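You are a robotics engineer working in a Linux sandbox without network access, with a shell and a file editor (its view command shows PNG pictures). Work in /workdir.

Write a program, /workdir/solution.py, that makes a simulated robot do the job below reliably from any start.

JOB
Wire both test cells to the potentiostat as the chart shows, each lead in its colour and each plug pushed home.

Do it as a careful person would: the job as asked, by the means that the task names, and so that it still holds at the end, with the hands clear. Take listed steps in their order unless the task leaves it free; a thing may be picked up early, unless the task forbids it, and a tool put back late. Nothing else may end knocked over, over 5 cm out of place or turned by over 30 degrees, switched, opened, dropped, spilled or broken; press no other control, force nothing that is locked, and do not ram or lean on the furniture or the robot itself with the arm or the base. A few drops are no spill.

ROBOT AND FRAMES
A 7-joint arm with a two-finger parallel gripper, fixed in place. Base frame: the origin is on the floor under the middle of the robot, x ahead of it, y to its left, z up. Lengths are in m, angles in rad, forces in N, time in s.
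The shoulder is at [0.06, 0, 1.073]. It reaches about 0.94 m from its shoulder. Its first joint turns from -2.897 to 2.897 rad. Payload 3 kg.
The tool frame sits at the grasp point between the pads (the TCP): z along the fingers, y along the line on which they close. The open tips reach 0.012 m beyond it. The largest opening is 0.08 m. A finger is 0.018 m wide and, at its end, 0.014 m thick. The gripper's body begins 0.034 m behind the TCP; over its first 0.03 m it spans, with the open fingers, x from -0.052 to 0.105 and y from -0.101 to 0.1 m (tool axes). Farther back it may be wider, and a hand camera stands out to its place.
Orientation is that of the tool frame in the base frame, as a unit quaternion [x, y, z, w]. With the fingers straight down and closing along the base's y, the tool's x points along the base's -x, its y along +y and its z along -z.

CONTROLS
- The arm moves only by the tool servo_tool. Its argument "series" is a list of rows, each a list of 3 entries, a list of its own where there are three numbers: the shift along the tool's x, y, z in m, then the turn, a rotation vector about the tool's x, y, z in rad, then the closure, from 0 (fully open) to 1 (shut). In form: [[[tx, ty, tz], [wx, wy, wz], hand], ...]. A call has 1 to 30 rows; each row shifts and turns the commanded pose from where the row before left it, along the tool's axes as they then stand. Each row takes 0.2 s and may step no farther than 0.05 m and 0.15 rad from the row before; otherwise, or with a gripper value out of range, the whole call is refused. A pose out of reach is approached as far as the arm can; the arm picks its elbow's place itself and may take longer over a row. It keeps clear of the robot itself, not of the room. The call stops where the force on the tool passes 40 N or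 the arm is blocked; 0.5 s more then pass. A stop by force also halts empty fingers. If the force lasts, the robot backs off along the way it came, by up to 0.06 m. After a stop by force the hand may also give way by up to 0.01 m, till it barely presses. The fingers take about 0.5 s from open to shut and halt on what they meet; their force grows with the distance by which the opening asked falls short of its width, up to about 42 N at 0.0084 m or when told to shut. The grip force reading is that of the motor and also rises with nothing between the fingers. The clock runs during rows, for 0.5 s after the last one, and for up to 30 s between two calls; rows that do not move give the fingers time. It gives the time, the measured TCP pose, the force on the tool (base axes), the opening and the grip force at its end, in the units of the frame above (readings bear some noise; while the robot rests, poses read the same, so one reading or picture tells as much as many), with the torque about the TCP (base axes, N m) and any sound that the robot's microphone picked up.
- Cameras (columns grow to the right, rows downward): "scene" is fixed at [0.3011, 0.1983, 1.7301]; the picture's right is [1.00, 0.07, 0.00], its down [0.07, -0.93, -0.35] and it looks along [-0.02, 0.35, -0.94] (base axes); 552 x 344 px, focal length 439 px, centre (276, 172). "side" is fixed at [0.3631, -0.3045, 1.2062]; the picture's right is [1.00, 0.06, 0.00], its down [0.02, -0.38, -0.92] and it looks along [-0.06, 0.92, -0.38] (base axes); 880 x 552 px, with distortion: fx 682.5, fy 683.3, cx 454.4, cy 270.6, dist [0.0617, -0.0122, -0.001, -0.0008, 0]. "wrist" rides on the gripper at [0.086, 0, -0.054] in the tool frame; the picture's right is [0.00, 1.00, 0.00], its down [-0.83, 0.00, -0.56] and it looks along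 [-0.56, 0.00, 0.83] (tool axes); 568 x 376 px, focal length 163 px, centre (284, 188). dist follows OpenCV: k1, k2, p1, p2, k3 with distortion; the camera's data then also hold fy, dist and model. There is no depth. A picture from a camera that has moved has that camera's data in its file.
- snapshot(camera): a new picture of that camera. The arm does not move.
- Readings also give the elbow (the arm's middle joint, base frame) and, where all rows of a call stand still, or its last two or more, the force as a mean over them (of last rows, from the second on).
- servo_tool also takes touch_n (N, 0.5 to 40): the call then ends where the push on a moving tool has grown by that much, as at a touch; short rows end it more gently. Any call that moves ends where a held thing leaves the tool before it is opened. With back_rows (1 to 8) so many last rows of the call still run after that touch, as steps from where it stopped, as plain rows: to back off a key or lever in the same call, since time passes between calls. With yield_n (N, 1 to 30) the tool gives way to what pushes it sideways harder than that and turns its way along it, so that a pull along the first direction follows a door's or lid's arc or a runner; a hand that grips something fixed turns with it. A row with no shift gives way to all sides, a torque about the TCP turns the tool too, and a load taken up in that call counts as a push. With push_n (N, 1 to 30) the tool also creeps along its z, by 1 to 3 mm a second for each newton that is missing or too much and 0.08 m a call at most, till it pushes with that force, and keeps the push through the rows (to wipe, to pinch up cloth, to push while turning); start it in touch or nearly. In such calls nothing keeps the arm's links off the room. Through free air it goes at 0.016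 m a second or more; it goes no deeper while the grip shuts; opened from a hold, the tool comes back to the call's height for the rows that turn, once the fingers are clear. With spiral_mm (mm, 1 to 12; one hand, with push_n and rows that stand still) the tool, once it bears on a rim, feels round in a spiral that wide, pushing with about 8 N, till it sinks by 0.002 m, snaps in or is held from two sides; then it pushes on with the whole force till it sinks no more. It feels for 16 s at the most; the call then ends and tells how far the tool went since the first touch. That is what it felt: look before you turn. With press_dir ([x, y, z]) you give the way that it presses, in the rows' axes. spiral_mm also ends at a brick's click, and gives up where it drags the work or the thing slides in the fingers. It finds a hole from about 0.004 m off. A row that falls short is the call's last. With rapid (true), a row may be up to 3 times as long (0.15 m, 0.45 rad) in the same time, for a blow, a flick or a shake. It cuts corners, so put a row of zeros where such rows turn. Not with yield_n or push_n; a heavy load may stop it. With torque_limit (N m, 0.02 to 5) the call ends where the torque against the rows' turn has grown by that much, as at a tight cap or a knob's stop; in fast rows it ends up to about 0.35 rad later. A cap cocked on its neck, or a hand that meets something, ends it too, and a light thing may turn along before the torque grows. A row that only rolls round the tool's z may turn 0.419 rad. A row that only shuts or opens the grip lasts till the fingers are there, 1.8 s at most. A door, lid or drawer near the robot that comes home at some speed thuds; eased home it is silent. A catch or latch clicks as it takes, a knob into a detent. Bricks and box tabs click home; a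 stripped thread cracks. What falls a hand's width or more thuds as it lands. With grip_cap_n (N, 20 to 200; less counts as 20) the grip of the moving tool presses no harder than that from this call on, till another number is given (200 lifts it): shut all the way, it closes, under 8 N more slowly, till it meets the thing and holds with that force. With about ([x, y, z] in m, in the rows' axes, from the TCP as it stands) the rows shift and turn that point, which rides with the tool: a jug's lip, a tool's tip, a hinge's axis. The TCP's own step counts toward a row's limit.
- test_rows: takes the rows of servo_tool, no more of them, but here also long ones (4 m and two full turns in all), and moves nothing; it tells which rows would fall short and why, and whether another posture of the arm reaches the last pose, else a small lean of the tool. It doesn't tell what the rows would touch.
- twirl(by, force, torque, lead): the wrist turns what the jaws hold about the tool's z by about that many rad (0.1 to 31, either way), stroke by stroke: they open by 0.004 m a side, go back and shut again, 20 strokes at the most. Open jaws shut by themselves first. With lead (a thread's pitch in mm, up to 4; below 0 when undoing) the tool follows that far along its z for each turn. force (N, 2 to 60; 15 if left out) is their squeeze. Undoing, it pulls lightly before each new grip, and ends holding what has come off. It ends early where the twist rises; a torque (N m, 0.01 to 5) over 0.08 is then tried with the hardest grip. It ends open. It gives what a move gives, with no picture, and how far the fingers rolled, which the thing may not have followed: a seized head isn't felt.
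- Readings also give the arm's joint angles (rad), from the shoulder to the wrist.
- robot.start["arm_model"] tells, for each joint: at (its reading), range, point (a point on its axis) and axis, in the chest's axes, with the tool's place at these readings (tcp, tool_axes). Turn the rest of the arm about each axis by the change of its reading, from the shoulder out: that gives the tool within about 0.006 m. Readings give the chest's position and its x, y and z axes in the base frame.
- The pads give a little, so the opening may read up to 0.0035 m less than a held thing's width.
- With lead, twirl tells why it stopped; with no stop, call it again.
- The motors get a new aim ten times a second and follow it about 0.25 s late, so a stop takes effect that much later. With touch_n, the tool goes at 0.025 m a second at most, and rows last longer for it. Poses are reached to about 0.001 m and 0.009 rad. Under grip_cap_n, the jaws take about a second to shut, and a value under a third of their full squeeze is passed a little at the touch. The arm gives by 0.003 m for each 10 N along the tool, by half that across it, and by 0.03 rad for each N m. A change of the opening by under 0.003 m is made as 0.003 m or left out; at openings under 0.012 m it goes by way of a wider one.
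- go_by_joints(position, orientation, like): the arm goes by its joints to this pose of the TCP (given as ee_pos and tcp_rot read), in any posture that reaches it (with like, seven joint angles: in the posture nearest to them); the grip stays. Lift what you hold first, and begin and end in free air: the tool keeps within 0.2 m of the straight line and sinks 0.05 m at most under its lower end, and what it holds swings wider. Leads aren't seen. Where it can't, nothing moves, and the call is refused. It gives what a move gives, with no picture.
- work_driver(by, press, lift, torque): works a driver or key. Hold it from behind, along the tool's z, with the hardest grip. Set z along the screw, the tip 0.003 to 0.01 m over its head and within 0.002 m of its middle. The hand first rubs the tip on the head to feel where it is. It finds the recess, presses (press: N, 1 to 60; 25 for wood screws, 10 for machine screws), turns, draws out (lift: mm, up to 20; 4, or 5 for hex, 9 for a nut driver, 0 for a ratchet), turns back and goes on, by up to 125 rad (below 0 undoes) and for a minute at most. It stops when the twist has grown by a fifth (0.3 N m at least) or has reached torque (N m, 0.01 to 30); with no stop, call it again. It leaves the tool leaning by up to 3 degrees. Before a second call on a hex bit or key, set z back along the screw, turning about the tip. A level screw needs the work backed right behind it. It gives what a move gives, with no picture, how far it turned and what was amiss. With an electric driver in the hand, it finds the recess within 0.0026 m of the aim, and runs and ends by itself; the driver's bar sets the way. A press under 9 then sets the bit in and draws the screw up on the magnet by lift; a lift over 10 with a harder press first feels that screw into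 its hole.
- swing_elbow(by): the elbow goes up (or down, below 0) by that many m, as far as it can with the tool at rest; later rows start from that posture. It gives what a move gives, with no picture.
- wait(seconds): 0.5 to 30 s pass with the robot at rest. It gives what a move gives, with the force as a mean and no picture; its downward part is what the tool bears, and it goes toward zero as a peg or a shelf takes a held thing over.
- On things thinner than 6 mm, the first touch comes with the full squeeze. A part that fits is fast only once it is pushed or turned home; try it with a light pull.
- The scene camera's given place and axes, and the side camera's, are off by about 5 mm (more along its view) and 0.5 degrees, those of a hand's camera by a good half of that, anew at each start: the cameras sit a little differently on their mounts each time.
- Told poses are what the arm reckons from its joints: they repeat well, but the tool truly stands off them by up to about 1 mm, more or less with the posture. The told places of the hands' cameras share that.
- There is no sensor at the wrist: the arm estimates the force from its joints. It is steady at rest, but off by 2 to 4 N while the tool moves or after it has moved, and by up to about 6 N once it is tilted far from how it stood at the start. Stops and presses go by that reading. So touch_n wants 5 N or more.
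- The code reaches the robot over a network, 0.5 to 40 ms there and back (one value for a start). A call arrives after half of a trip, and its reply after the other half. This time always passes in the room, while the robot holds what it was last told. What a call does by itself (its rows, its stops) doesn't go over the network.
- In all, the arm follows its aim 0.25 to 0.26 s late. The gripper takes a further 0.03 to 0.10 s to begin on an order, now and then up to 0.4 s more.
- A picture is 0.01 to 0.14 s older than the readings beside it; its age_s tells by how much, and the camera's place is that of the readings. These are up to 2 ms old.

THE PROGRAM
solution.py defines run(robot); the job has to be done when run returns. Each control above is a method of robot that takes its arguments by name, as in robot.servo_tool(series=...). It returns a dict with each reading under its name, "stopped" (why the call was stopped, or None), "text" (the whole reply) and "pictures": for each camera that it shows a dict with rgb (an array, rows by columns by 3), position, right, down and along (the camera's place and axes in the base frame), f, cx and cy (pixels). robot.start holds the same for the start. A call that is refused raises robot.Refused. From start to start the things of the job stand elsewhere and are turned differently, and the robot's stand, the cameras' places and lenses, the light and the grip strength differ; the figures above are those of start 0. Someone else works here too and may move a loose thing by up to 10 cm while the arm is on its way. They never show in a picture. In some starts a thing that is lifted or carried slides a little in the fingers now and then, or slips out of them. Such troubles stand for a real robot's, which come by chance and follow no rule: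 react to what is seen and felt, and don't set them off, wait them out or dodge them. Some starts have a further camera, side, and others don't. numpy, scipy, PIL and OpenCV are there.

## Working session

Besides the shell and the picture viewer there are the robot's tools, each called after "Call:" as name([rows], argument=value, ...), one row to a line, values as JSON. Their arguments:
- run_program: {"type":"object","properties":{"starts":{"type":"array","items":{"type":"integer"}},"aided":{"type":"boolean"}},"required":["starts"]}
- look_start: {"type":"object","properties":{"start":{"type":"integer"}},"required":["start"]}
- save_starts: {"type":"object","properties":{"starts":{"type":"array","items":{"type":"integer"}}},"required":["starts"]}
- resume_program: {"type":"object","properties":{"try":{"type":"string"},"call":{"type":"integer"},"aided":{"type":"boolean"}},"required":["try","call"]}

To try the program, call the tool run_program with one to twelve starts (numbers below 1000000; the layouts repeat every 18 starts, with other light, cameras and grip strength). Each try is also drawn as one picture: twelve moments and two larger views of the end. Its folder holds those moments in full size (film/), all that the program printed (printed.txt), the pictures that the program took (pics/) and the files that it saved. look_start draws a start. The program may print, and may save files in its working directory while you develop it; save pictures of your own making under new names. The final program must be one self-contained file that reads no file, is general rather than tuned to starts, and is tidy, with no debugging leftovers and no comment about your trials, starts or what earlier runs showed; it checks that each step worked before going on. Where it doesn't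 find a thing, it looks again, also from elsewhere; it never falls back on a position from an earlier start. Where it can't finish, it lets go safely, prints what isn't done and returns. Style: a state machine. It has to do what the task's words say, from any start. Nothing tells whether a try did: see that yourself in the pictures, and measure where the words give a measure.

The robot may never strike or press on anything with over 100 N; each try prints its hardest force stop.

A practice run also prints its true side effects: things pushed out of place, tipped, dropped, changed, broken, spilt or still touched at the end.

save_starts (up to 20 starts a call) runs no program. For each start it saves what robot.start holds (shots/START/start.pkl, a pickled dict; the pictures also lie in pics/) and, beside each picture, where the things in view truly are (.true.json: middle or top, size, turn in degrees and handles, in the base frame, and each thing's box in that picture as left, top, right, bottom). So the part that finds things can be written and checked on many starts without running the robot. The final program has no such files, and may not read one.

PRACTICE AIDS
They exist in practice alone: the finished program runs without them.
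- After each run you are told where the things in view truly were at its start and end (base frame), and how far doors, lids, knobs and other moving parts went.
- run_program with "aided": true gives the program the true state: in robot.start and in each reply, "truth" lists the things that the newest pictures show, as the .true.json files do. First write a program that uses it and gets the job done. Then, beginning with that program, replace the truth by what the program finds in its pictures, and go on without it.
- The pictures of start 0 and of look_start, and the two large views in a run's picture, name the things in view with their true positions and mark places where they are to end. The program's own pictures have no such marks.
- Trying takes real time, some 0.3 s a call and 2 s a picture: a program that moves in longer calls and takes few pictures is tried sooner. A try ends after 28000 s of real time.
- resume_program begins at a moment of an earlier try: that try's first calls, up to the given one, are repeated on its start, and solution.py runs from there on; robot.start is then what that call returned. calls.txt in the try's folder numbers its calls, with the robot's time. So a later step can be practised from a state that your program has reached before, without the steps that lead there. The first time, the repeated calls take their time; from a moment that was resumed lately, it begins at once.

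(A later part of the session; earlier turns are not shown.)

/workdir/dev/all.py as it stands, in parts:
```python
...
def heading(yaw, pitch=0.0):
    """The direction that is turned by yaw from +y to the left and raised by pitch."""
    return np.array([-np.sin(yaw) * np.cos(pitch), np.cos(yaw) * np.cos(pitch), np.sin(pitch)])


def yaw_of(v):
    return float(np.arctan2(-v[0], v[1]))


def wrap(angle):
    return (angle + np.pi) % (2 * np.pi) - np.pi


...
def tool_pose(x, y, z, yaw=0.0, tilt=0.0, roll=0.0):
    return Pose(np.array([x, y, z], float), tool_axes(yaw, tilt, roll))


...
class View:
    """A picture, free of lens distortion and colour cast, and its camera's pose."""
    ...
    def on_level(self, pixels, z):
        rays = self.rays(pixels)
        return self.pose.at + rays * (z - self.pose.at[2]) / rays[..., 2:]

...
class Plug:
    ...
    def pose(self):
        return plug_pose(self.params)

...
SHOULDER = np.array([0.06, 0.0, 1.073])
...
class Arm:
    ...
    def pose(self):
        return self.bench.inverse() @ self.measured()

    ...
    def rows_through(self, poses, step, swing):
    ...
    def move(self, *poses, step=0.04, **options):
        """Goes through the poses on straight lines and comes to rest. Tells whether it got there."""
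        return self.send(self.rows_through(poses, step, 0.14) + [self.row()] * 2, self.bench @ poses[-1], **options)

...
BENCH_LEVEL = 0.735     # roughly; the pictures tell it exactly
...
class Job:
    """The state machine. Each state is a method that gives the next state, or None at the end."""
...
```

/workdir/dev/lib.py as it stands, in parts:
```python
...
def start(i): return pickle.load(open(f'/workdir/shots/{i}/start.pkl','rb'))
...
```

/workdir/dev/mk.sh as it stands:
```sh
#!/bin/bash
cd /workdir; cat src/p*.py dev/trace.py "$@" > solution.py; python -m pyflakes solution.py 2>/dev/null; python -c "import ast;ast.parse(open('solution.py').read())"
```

View /workdir/dev/a.png

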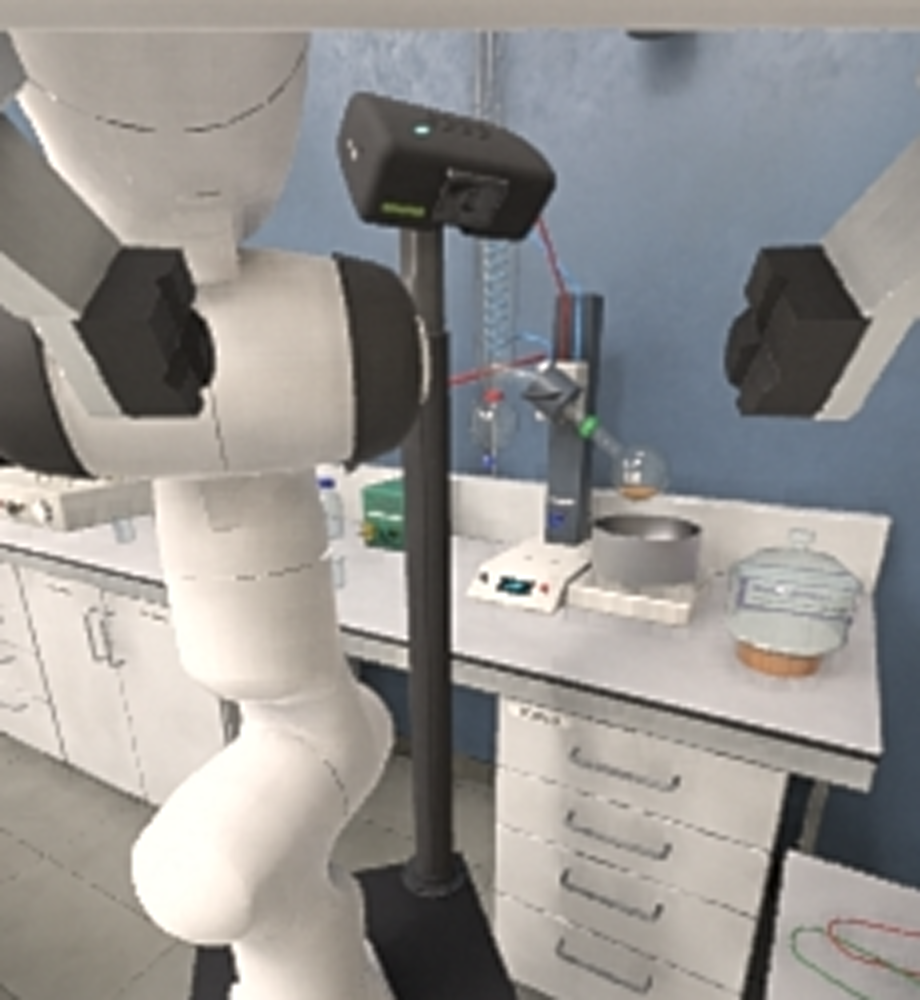

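```bash
cd /workdir; cat > dev/probe.py <<'EOF'

def round_shoulder(yaw, radius, height, tilt, twist=0.0):
    x, y, _ = SHOULDER + radius * heading(yaw)
    return tool_pose(x, y, height, yaw + twist, tilt)

def run(robot):
    job = Job(robot)
    arm = job.arm
    def show(t): print(t, arm.reply['stopped'], arm.reply['ee_pos'], arm.reply['joint angles'], arm.reply['elbow'], [l for l in arm.reply['text'].splitlines() if ':' not in l or 'reach' in l or 'elbow' in l[1:]])
    scene = View(robot.start['pictures']["scene"])
    goal = yaw_of(scene.on_level(scene.centre, BENCH_LEVEL) - SHOULDER)
    here = yaw_of(arm.pose.at - SHOULDER); twist = wrap(yaw_of(-arm.pose.axes[:, 0]) - here)
    print(goal, here, twist)
    best = None
    for far, top in itertools.product((1.9, 1.7, 1.5), ((0.25, 1.85, 1.6), (0.2, 1.95, 2.2), (0.32, 1.8, 1.4))):
        way = [round_shoulder(yaw, 0.52, 1.15, 0, twist) for yaw in np.linspace(here, far, 5)[1:]]
        way += [round_shoulder(far, 0.5, 1.25, 0.2), round_shoulder(far, 0.45, 1.6, 1.0)]
        way += [round_shoulder(yaw, *top) for yaw in np.linspace(far, goal, 5)]
        way += [round_shoulder(goal, 0.45, 1.6, 1.0), round_shoulder(goal, 0.48, 1.073, 0.1)]
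        try:
            t = robot.test_rows(series=arm.rows_through(way, 1.0, 2.5))['text']
        except robot.Refused as e: t = str(e)
        print(far, top, t[:150])
        if 'every' in t and best is None: best = way
    for w in best or way:
        ok = arm.move(w); show(ok)
        if not ok: break
EOF
dev/mk.sh dev/probe.py
```

```text
(no output)
```

Call:
run_program(starts=[215,317], aided=true)

```text
start 215: the program ran to its end; ended at 31 s after 22 calls; force stops 0; side effects: none; picture: runs/028_start215/film.png
truly, at the start (base frame, m): green lead middle [-0.047, 0.545, 0.739]; green plug middle [0.045, 0.609, 0.743], turned -71.0 degrees; green plug middle [0.064, 0.552, 0.743], turned -71.0 degrees; blue lead middle [0.101, 0.502, 0.739]; blue plug middle [0.173, 0.588, 0.743], turned -56.0 degrees; blue plug middle [0.207, 0.539, 0.743], turned -56.0 degrees; red lead middle [-0.097, 0.715, 0.739]; red plug middle [-0.006, 0.781, 0.743], turned -70.0 degrees; red plug middle [0.015, 0.724, 0.743], turned -70.0 degrees; green lead middle [0.358, 0.246, 0.739]; green plug middle [0.396, 0.352, 0.743], turned -36.0 degrees; green plug middle [0.445, 0.317, 0.743], turned -36.0 degrees; blue lead middle [0.24, 0.407, 0.739]; blue plug middle [0.257, 0.517, 0.743], turned -27.0 degrees; blue plug middle [0.312, 0.493, 0.743], turned -24.0 degrees; red lead middle [0.227, 0.353, 0.74]
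truly, at the end (base frame, m): green lead middle [-0.047, 0.545, 0.739]; green plug middle [0.045, 0.609, 0.743], turned -71.0 degrees; green plug middle [0.064, 0.552, 0.743], turned -71.0 degrees; blue lead middle [0.101, 0.502, 0.739]; blue plug middle [0.173, 0.588, 0.743], turned -56.0 degrees; blue plug middle [0.207, 0.539, 0.743], turned -56.0 degrees; red lead middle [-0.097, 0.715, 0.739]; red plug middle [-0.006, 0.781, 0.743], turned -70.0 degrees; red plug middle [0.015, 0.724, 0.743], turned -70.0 degrees; green lead middle [0.358, 0.246, 0.739]; green plug middle [0.396, 0.352, 0.743], turned -36.0 degrees; green plug middle [0.445, 0.317, 0.743], turned -36.0 degrees; blue lead middle [0.24, 0.407, 0.739]; blue plug middle [0.257, 0.517, 0.743], turned -27.0 degrees; blue plug middle [0.312, 0.493, 0.743], turned -24.0 degrees; red lead middle [0.227, 0.353, 0.74]
-0.03704666177796224 0.5839833325863624 -2.154779659381259
1.9 (0.25, 1.85, 1.6) every row is in reach
1.9 (0.2, 1.95, 2.2) every row is in reach
1.9 (0.32, 1.8, 1.4) every row is in reach
1.7 (0.25, 1.85, 1.6) every row is in reach
1.7 (0.2, 1.95, 2.2) every row is in reach
1.7 (0.32, 1.8, 1.4) every row is in reach
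1.5 (0.25, 1.85, 1.6) would fall short: row 13 (row 13: the arm would meet the robot's body; short by 0.432 m and 0.75 rad; another posture of the arm reaches the last pose
1.5 (0.2, 1.95, 2.2) would fall short: row 13 (row 13: the arm would meet the robot's body; short by 0.432 m and 0.75 rad; another posture of the arm reaches the last pose
1.5 (0.32, 1.8, 1.4) every row is in reach
True None [-0.3512, 0.3178, 1.1502] [1.075, -0.476, 1.206, 1.993, 0.452, 1.353, 1.808] [-0.064, -0.068, 1.367] []
True None [-0.4317, 0.1675, 1.1499] [1.34, -0.564, 1.225, 1.988, 0.538, 1.389, 1.744] [-0.049, -0.124, 1.3551] []
True None [-0.4596, -0.0005, 1.1499] [1.611, -0.644, 1.239, 1.976, 0.606, 1.436, 1.691] [-0.0111, -0.171, 1.3421] []
True None [-0.4312, -0.1683, 1.15] [1.902, -0.705, 1.237, 1.97, 0.665, 1.471, 1.658] [0.0459, -0.2001, 1.331] []
True None [-0.4127, -0.1615, 1.2498] [2.478, -0.483, 0.782, 1.988, 0.393, 1.321, -0.302] [0.0991, -0.1041, 1.3801] []
True None [-0.3653, -0.1453, 1.5997] [2.485, -0.623, 0.469, 1.557, 0.696, 1.203, -0.38] [0.136, -0.1059, 1.372] []
True None [-0.1756, -0.0804, 1.8496] [2.484, -0.565, 0.141, 1.044, 0.963, 1.185, -0.344] [0.1321, -0.0711, 1.3839] []
True None [-0.1863, 0.0386, 1.8492] [2.238, -0.553, 0.129, 1.063, 0.726, 1.1, -0.281] [0.1119, -0.0819, 1.3848] []
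True None [-0.1402, 0.1493, 1.8491] [1.963, -0.548, 0.101, 1.086, 0.532, 1.037, -0.215] [0.0879, -0.0911, 1.3861] []
True None [-0.0484, 0.2253, 1.8501] [1.716, -0.536, 0.065, 1.089, 0.29, 0.997, -0.117] [0.0681, -0.0903, 1.3871] []
True None [0.0692, 0.25, 1.8493] [1.477, -0.538, 0.012, 1.103, 0.061, 0.972, -0.024] [0.051, -0.0901, 1.3869] []
True None [0.0763, 0.4495, 1.5993] [1.454, -0.494, 0.045, 1.595, 0.052, 1.044, -0.028] [0.0471, -0.0756, 1.3902] []
True None [0.0777, 0.4791, 1.0727] [1.709, -0.258, -0.168, 2.374, -0.054, 0.923, 0.04] [0.0739, -0.0, 1.3989] []

start 317: the program ran to its end; ended at 31 s after 22 calls; force stops 0; side effects: none; picture: runs/028_start317/film.png
truly, at the start (base frame, m): green lead middle [0.068, 0.526, 0.739]; green plug middle [0.118, 0.626, 0.743], turned -42.0 degrees; green plug middle [0.163, 0.586, 0.743], turned -42.0 degrees; blue lead middle [0.162, 0.446, 0.739]; blue plug middle [0.2, 0.551, 0.743], turned -36.0 degrees; blue plug middle [0.249, 0.516, 0.743], turned -36.0 degrees; red lead middle [-0.093, 0.554, 0.738]; red plug middle [-0.029, 0.646, 0.743], turned -50.0 degrees; red plug middle [0.01, 0.6, 0.743], turned -50.0 degrees; green lead middle [0.329, 0.177, 0.739]; green plug middle [0.402, 0.262, 0.743], turned -56.0 degrees; green plug middle [0.435, 0.212, 0.743], turned -56.0 degrees; blue lead middle [0.229, 0.333, 0.739]; blue plug middle [0.257, 0.441, 0.743], turned -30.0 degrees; blue plug middle [0.309, 0.411, 0.743], turned -30.0 degrees; red lead middle [0.267, 0.258, 0.739]
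truly, at the end (base frame, m): green lead middle [0.068, 0.526, 0.739]; green plug middle [0.118, 0.626, 0.743], turned -42.0 degrees; green plug middle [0.163, 0.586, 0.743], turned -42.0 degrees; blue lead middle [0.162, 0.446, 0.739]; blue plug middle [0.2, 0.551, 0.743], turned -36.0 degrees; blue plug middle [0.249, 0.516, 0.743], turned -36.0 degrees; red lead middle [-0.093, 0.554, 0.738]; red plug middle [-0.029, 0.646, 0.743], turned -50.0 degrees; red plug middle [0.01, 0.6, 0.743], turned -50.0 degrees; green lead middle [0.329, 0.177, 0.739]; green plug middle [0.402, 0.262, 0.743], turned -56.0 degrees; green plug middle [0.435, 0.212, 0.743], turned -56.0 degrees; blue lead middle [0.229, 0.333, 0.739]; blue plug middle [0.257, 0.441, 0.743], turned -30.0 degrees; blue plug middle [0.309, 0.411, 0.743], turned -30.0 degrees; red lead middle [0.267, 0.258, 0.739]
-0.13339716612839458 0.5093257766336751 -2.0801221034285717
1.9 (0.25, 1.85, 1.6) every row is in reach
1.9 (0.2, 1.95, 2.2) every row is in reach
1.9 (0.32, 1.8, 1.4) every row is in reach
1.7 (0.25, 1.85, 1.6) every row is in reach
1.7 (0.2, 1.95, 2.2) every row is in reach
1.7 (0.32, 1.8, 1.4) every row is in reach
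1.5 (0.25, 1.85, 1.6) every row is in reach
1.5 (0.2, 1.95, 2.2) every row is in reach
1.5 (0.32, 1.8, 1.4) every row is in reach
True None [-0.3331, 0.3408, 1.15] [0.92, -0.604, 1.236, 1.981, 0.576, 1.414, 1.641] [-0.097, -0.0781, 1.3479] []
True None [-0.4256, 0.186, 1.1498] [1.22, -0.682, 1.241, 1.97, 0.641, 1.457, 1.597] [-0.0749, -0.141, 1.335] []
True None [-0.4602, 0.0089, 1.1499] [1.527, -0.747, 1.239, 1.962, 0.702, 1.499, 1.55] [-0.0259, -0.1911, 1.3231] []
True None [-0.4318, -0.1681, 1.1509] [1.838, -0.829, 1.225, 1.957, 0.77, 1.546, 1.508] [0.0412, -0.2269, 1.307] []
True None [-0.4132, -0.162, 1.2505] [2.354, -0.545, 0.857, 1.977, 0.473, 1.356, -0.363] [0.0992, -0.1271, 1.3709] []
True None [-0.3658, -0.146, 1.5998] [2.419, -0.642, 0.492, 1.55, 0.742, 1.225, -0.401] [0.1318, -0.116, 1.37] []
True None [-0.1757, -0.0819, 1.8499] [2.461, -0.572, 0.148, 1.047, 0.977, 1.185, -0.344] [0.1319, -0.074, 1.3828] []
True None [-0.1857, 0.044, 1.8501] [2.169, -0.555, 0.134, 1.059, 0.77, 1.11, -0.291] [0.1061, -0.086, 1.3851] []
True None [-0.1322, 0.158, 1.8507] [1.918, -0.545, 0.101, 1.077, 0.524, 1.038, -0.213] [0.0841, -0.0911, 1.3859] []
True None [-0.0311, 0.2324, 1.8502] [1.628, -0.532, 0.065, 1.08, 0.311, 1.009, -0.129] [0.06, -0.09, 1.387] []
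True None [0.0933, 0.2471, 1.85] [1.374, -0.532, 0.012, 1.091, 0.063, 0.984, -0.026] [0.0409, -0.0872, 1.3871] []
True None [0.1201, 0.446, 1.5998] [1.36, -0.494, 0.044, 1.595, 0.051, 1.038, -0.031] [0.0398, -0.0751, 1.39] []
True None [0.1244, 0.4757, 1.0738] [1.356, -0.255, 0.077, 2.37, 0.03, 0.923, -0.023] [0.0541, 0.0008, 1.4002] []
```

```bash
cd /workdir; ls; ls dev src; wc -l src/*; cat dev/final.sh dev/mk.sh; cat dev/probe.py
```

```text
dev
pics
runs
shots
solution.py
src
src_008
src_010
src_014
src_015
src_017
src_019
src_old
start0
dev:
a.png
all.py
b.png
base.py
c.png
cal0.pkl
cal2.pkl
cal4.pkl
cal7.pkl
e1.py
e2.py
e3.py
e4.py
e5.py
e6.py
edit18.py
ends.py
final.sh
final_019.py
fk.py
geo.py
lib.py
m_scene0.png
m_scene1.png
m_side0.png
m_side1.png
m_wrist0.png
m_wrist1.png
maps.py
maps2.py
mk.sh
mkresume.py
montage.py
probe.py
replay.py
resume.py
seg.sh
sum.sh
sum2.sh
t1.py
t10.py
t11.py
t12.py
t13.py
t14.py
t15.py
t16.py
t17.py
t18.py
t19.py
t2.py
t20.py
t21.py
t22.py
t23.py
t24.py
t3.py
t4.py
t5.py
t6.py
t7.py
t8.py
t9.py
trace.py

src:
p0_head.py
p1_instruments.py
p2_plugs.py
p3_survey.py
p4_plan.py
p5_arm.py
p6_job.py
  173 src/p0_head.py
  158 src/p1_instruments.py
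   82 src/p2_plugs.py
  279 src/p3_survey.py
  370 src/p4_plan.py
  104 src/p5_arm.py
  453 src/p6_job.py
 1619 total
#!/bin/bash
cd /workdir; cat src/p*.py | grep -vE '^\s*trace\(' > solution.py
python - <<'PY'
import ast, builtins, collections
src = open('solution.py').read(); tree = ast.parse(src)
assert 'trace' not in src
print(len(src.splitlines()), 'lines; longest', max(map(len, src.splitlines())))
loads = collections.Counter(n.id for n in ast.walk(tree) if isinstance(n, ast.Name) and isinstance(n.ctx, ast.Load))
attrs = collections.Counter(n.attr for n in ast.walk(tree) if isinstance(n, ast.Attribute) and isinstance(n.ctx, ast.Load))
defined = set(dir(builtins))
for n in ast.walk(tree):
    if isinstance(n, (ast.FunctionDef, ast.ClassDef)):
        defined.add(n.name)
        if not loads[n.name] and not attrs[n.name] and not n.name.startswith('__') and n.name != 'run': print('unused def', n.name)
    if isinstance(n, ast.Name) and isinstance(n.ctx, ast.Store):
        defined.add(n.id)
        if not loads[n.id] and not attrs[n.id] and n.id != '_': print('unused name', n.id, n.lineno)
    if isinstance(n, ast.arg): defined.add(n.arg)
    if isinstance(n, ast.ExceptHandler) and n.name: defined.add(n.name)
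    if isinstance(n, ast.alias):
        defined.add(n.asname or n.name)
        if not loads[n.asname or n.name]: print('unused import', n.name)
    if isinstance(n, ast.Attribute) and isinstance(n.ctx, ast.Store) and not attrs[n.attr]: print('unused attr', n.attr)
    if isinstance(n, ast.FunctionDef):
        st = {m.id for m in ast.walk(n) if isinstance(m, ast.Name) and isinstance(m.ctx, ast.Store)} | {a.arg for a in n.args.args}
        ld = {m.id for m in ast.walk(n) if isinstance(m, ast.Name) and isinstance(m.ctx, ast.Load)}
        for v in st - ld - {'_', 'self'}: print('unused local', n.name, v)
print('undefined', set(loads) - defined)
PY
#!/bin/bash
cd /workdir; cat src/p*.py dev/trace.py "$@" > solution.py; python -m pyflakes solution.py 2>/dev/null; python -c "import ast;ast.parse(open('solution.py').read())"

def round_shoulder(yaw, radius, height, tilt, twist=0.0):
    x, y, _ = SHOULDER + radius * heading(yaw)
    return tool_pose(x, y, height, yaw + twist, tilt)

def run(robot):
    job = Job(robot)
    arm = job.arm
    def show(t): print(t, arm.reply['stopped'], arm.reply['ee_pos'], arm.reply['joint angles'], arm.reply['elbow'], [l for l in arm.reply['text'].splitlines() if ':' not in l or 'reach' in l or 'elbow' in l[1:]])
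    scene = View(robot.start['pictures']["scene"])
    goal = yaw_of(scene.on_level(scene.centre, BENCH_LEVEL) - SHOULDER)
    here = yaw_of(arm.pose.at - SHOULDER); twist = wrap(yaw_of(-arm.pose.axes[:, 0]) - here)
    print(goal, here, twist)
    best = None
    for far, top in itertools.product((1.9, 1.7, 1.5), ((0.25, 1.85, 1.6), (0.2, 1.95, 2.2), (0.32, 1.8, 1.4))):
        way = [round_shoulder(yaw, 0.52, 1.15, 0, twist) for yaw in np.linspace(here, far, 5)[1:]]
        way += [round_shoulder(far, 0.5, 1.25, 0.2), round_shoulder(far, 0.45, 1.6, 1.0)]
        way += [round_shoulder(yaw, *top) for yaw in np.linspace(far, goal, 5)]
        way += [round_shoulder(goal, 0.45, 1.6, 1.0), round_shoulder(goal, 0.48, 1.073, 0.1)]
        try:
            t = robot.test_rows(series=arm.rows_through(way, 1.0, 2.5))['text']
        except robot.Refused as e: t = str(e)
        print(far, top, t[:150])
        if 'every' in t and best is None: best = way
    for w in best or way:
        ok = arm.move(w); show(ok)
        if not ok: break
```

```bash
cd /workdir; cat src/p0_head.py src/p5_arm.py
```

```text
"""Wire both test cells to the potentiostat as the chart shows.

The program is a state machine (see Job). It works in the bench frame: the origin is on
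the bench under the middle of the potentiostat's front, x runs along the fronts to the
right, y into them and z up.
"""
import contextlib
import functools
import itertools
from dataclasses import dataclass, replace

import cv2
import numpy as np
from scipy import ndimage
from scipy.optimize import least_squares
from scipy.spatial import cKDTree
from scipy.spatial.transform import Rotation

UP = np.array([0.0, 0.0, 1.0])
RED, GREEN, BLUE, WHITE = range(4)
COLOUR_NAMES = ("red", "green", "blue")

# The instruments (m).
SOCKET_PITCH = 0.04
SOCKET_RADIUS = 0.012
SOCKET_HEIGHT = 0.045
CHANNEL_X = SOCKET_PITCH * np.array([-3, -2, -1, 1, 2, 3])
CELL_X = SOCKET_PITCH * np.array([-1, 0, 1])
CHART_Y = 0.17

# The plugs (m).
PLUG_WIDTH = 0.016
BODY_LENGTH = 0.03
PIN_LENGTH = 0.016
SLEEVE_LENGTH = 0.01
CORD_LENGTH = 0.33

# The hand (m): its parts as boxes in the tool frame, each as its lowest and highest corner.
MAX_OPENING = 0.08
FINGERTIP = np.array([[-0.009, 0.0, -0.01], [0.009, 0.0145, 0.012]])
FINGER_ROOT = np.array([[-0.011, 0.0, -0.036], [0.011, 0.028, -0.01]])
PALM = np.array([[-0.02, -0.102, -0.06], [0.02, 0.102, -0.034]])
WRIST = np.array([[-0.032, -0.102, -0.12], [0.032, 0.102, -0.06]])
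CONNECTOR = np.array([[-0.052, -0.016, -0.085], [-0.02, 0.016, -0.043]])
CAMERA = np.array([[0.075, -0.014, -0.085], [0.112, 0.014, -0.046]])


def unit(v):
    return v / np.linalg.norm(v)


def turn(rotvec):
    return Rotation.from_rotvec(rotvec).as_matrix()


def heading(yaw, pitch=0.0):
    """The direction that is turned by yaw from +y to the left and raised by pitch."""
    return np.array([-np.sin(yaw) * np.cos(pitch), np.cos(yaw) * np.cos(pitch), np.sin(pitch)])


def yaw_of(v):
    return float(np.arctan2(-v[0], v[1]))


def wrap(angle):
    return (angle + np.pi) % (2 * np.pi) - np.pi


def tool_axes(yaw, tilt, roll=0.0):
    """Fingers down and tilted towards the heading, the camera behind them."""
    ahead = heading(yaw)
    z = ahead * np.sin(tilt) - UP * np.cos(tilt)
    x = -ahead * np.cos(tilt) - UP * np.sin(tilt)
    return turn(roll * ahead) @ np.array([x, np.cross(z, x), z]).T


@dataclass
class Pose:
    """A place and three axes (the columns of a matrix)."""
    at: np.ndarray
    axes: np.ndarray

    def __matmul__(self, other):
        return Pose(self.out(other.at), self.axes @ other.axes)

    def inverse(self):
        return Pose(-self.at @ self.axes, self.axes.T)

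    def rotvec_to(self, other):
        return Rotation.from_matrix(self.axes.T @ other.axes).as_rotvec()

    def towards(self, other, share):
        return Pose(self.at + share * (other.at - self.at), self.axes @ turn(share * self.rotvec_to(other)))

    def out(self, points):
        return points @ self.axes.T + self.at

    def into(self, points):
        return (points - self.at) @ self.axes


NO_SHIFT = Pose(np.zeros(3), np.eye(3))


def tool_pose(x, y, z, yaw=0.0, tilt=0.0, roll=0.0):
    return Pose(np.array([x, y, z], float), tool_axes(yaw, tilt, roll))


def both_fingers(part, opening):
    return [(part + [0, opening / 2, 0]) * [1, side, 1] for side in (-1, 1)]


# ------------------------------------------------------------------------------ pictures

class View:
    """A picture, free of lens distortion and colour cast, and its camera's pose."""

    def __init__(self, picture):
        self.focal = np.array([picture["f"], picture.get("fy", picture["f"])], float)
        self.centre = np.array([picture["cx"], picture["cy"]], float) - 0.5
        rgb = np.ascontiguousarray(picture["rgb"])
        if picture.get("dist") is not None:
            lens = np.array([[self.focal[0], 0, self.centre[0]], [0, self.focal[1], self.centre[1]], [0, 0, 1]])
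            rgb = cv2.undistort(rgb, lens, np.asarray(picture["dist"], float))
        rgb = rgb.astype(np.float32)
        top = rgb.max(2)
        grey = (rgb.min(2) > 0.7 * top) & (top > 50) & (top < 245)
        white = np.median(rgb[grey], axis=0) if grey.any() else np.ones(3)
        self.rgb = rgb * (white.mean() / white).astype(np.float32)
        axes = np.array([picture["right"], picture["down"], picture["along"]], float).T
        self.told = Pose(np.array(picture["position"], float), Rotation.from_matrix(axes).as_matrix())
        self.pose = self.told
        others = np.maximum(np.roll(self.rgb, 1, 2), np.roll(self.rgb, 2, 2))
        self.chroma = self.rgb - others
        self.tint = self.chroma / (self.rgb + 20)
        self.free = np.ones(rgb.shape[:2], np.float32)

    def hide(self, tool, opening):
        """Marks the part of the picture that the hand covers."""
        for box in [PALM, *both_fingers(FINGERTIP, opening), *both_fingers(FINGER_ROOT, opening)]:
            corners = self.project(tool.out(np.array(list(itertools.product(*box.T)))))
            cv2.fillConvexPoly(self.free, cv2.convexHull(corners.astype(np.int32)), 0)
        self.free = cv2.erode(self.free, np.ones((13, 13)))

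    def project(self, points):
        local = self.pose.into(points)
        return local[..., :2] / np.maximum(local[..., 2:], 1e-4) * self.focal + self.centre

    def shows(self, points):
        """Whether all points appear in the part of the picture that the hand leaves free."""
        return self.sample(self.free, points[None]).min() > 0.99

    def rays(self, pixels):
        flat = (np.asarray(pixels, float) - self.centre) / self.focal
        return np.concatenate([flat, np.ones_like(flat[..., :1])], -1) @ self.pose.axes.T

    def on_level(self, pixels, z):
        rays = self.rays(pixels)
        return self.pose.at + rays * (z - self.pose.at[2]) / rays[..., 2:]

    def sample(self, image, points, border=0.0):
        """The image's values where a two-dimensional array of points appears."""
        return sample(image, self.project(points), border)


def sample(image, pixels, border=0.0):
    return cv2.remap(image, pixels.astype(np.float32), None, cv2.INTER_LINEAR,
                     borderMode=cv2.BORDER_CONSTANT, borderValue=(border,) * 4)


def plane_grid(origin, across, down, xs, ys):
    return origin + xs[None, :, None] * across + ys[:, None, None] * down


# ----------------------------------------------------------------------------------- arm

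class Arm:
    """Moves the tool to poses that are given in the bench frame."""

    def __init__(self, robot):
        self.robot = robot
        self.reply = robot.start
        self.bench = NO_SHIFT
        self.mount = NO_SHIFT
        self.opening = MAX_OPENING
        self.aim = self.measured()
        self.sounds = set()

    def measured(self):
        return Pose(np.array(self.reply["ee_pos"]), Rotation.from_quat(self.reply["tcp_rot"]).as_matrix())

    @property
    def pose(self):
        return self.bench.inverse() @ self.measured()

    @property
    def gap(self):
        return self.reply["finger_gap"]

    def listen(self, reply):
        self.sounds |= {sound for sound in ("snap", "pop") if sound in str(reply.get("heard", ""))}
        return reply

    def row(self, shift=(0, 0, 0), rotvec=(0, 0, 0)):
        return [list(map(float, shift)), list(map(float, rotvec)), float(1 - self.opening / MAX_OPENING)]

    def send(self, rows, aim, **options):
        """Runs the rows, which lead to aim. Tells whether the tool got there."""
        for first in range(0, len(rows), 30):
            self.reply = self.listen(self.robot.servo_tool(series=rows[first:first + 30], **options))
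            trace("servo", self.reply, options)
            if self.reply["stopped"]:
                break
        # Rows count from the commanded pose. The robot does not tell it, so it is tracked by the readings.
        measured = self.measured()
        off = np.linalg.norm(measured.at - aim.at)
        self.aim = aim.towards(measured, 1.0 if self.reply["stopped"] or off > 0.002 else 0.3)
        return not self.reply["stopped"] and off < 0.012

    def rows_through(self, poses, step, swing):
        rows, here = [], self.aim
        for pose in poses:
            there = self.bench @ pose
            rotvec = here.rotvec_to(there)
            count = int(np.ceil(max(np.linalg.norm(there.at - here.at) / step, np.linalg.norm(rotvec) / swing, 1e-3)))
            for k in range(count):
                axes = here.axes @ turn(rotvec * k / count)
                rows.append(self.row((there.at - here.at) @ axes / count, rotvec / count))
            here = there
        return rows

    def move(self, *poses, step=0.04, **options):
        """Goes through the poses on straight lines and comes to rest. Tells whether it got there."""
        return self.send(self.rows_through(poses, step, 0.14) + [self.row()] * 2, self.bench @ poses[-1], **options)

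    def unwind(self):
        """Brings the elbow, which drifts aside over many moves, back upright, high over the bench."""
        if abs(self.reply["joint angles"][2]) < 0.4:
            return
        place = tool_pose(-0.1, -0.17, 0.2)
        self.move(place)
        target = self.bench @ place
        x, y, _ = target.at - SHOULDER
        upright = [float(np.arctan2(y, x)), 0.3, 0.0, 2.1, 0.0, 0.8, self.reply["joint angles"][6]]
        orientation = Rotation.from_matrix(target.axes).as_quat().tolist()
        with contextlib.suppress(self.robot.Refused):
            self.reply = self.listen(
                self.robot.go_by_joints(position=target.at.tolist(), orientation=orientation, like=upright))
            trace("servo", self.reply, {"joints": self.reply["joint angles"]})
            self.aim = self.measured()

    def reaches(self, *poses):
        """Whether the arm could go through the poses from where it stands."""
        answer = self.robot.test_rows(series=self.rows_through(poses, 1.0, 2.0))
        trace("test", None, answer["text"][:150])
        return "would fall short" not in answer

    def grip(self, opening):
        self.opening = opening
        self.send([self.row()], self.aim)

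    def push(self, force, rock=0.0, **options):
        """Pushes towards the fronts, while the tool may be rocked up or down."""
        across, ahead, _ = self.pose.axes
        rows = [self.row(rotvec=across * rock / 4)] * 4 + [self.row()] * 2
        self.send(rows, self.aim, push_n=force, press_dir=ahead.tolist(), **options)
        self.aim = self.measured()

    def look(self):
        """A new picture from the hand, with the camera's pose in the bench frame."""
        picture = self.listen(self.robot.snapshot(camera="wrist"))
        view = View(picture["pictures"]["wrist"])
        view.pose = self.bench.inverse() @ view.told @ self.mount
        view.hide(self.pose, self.gap)
        trace("look", picture, self)
        return view
```

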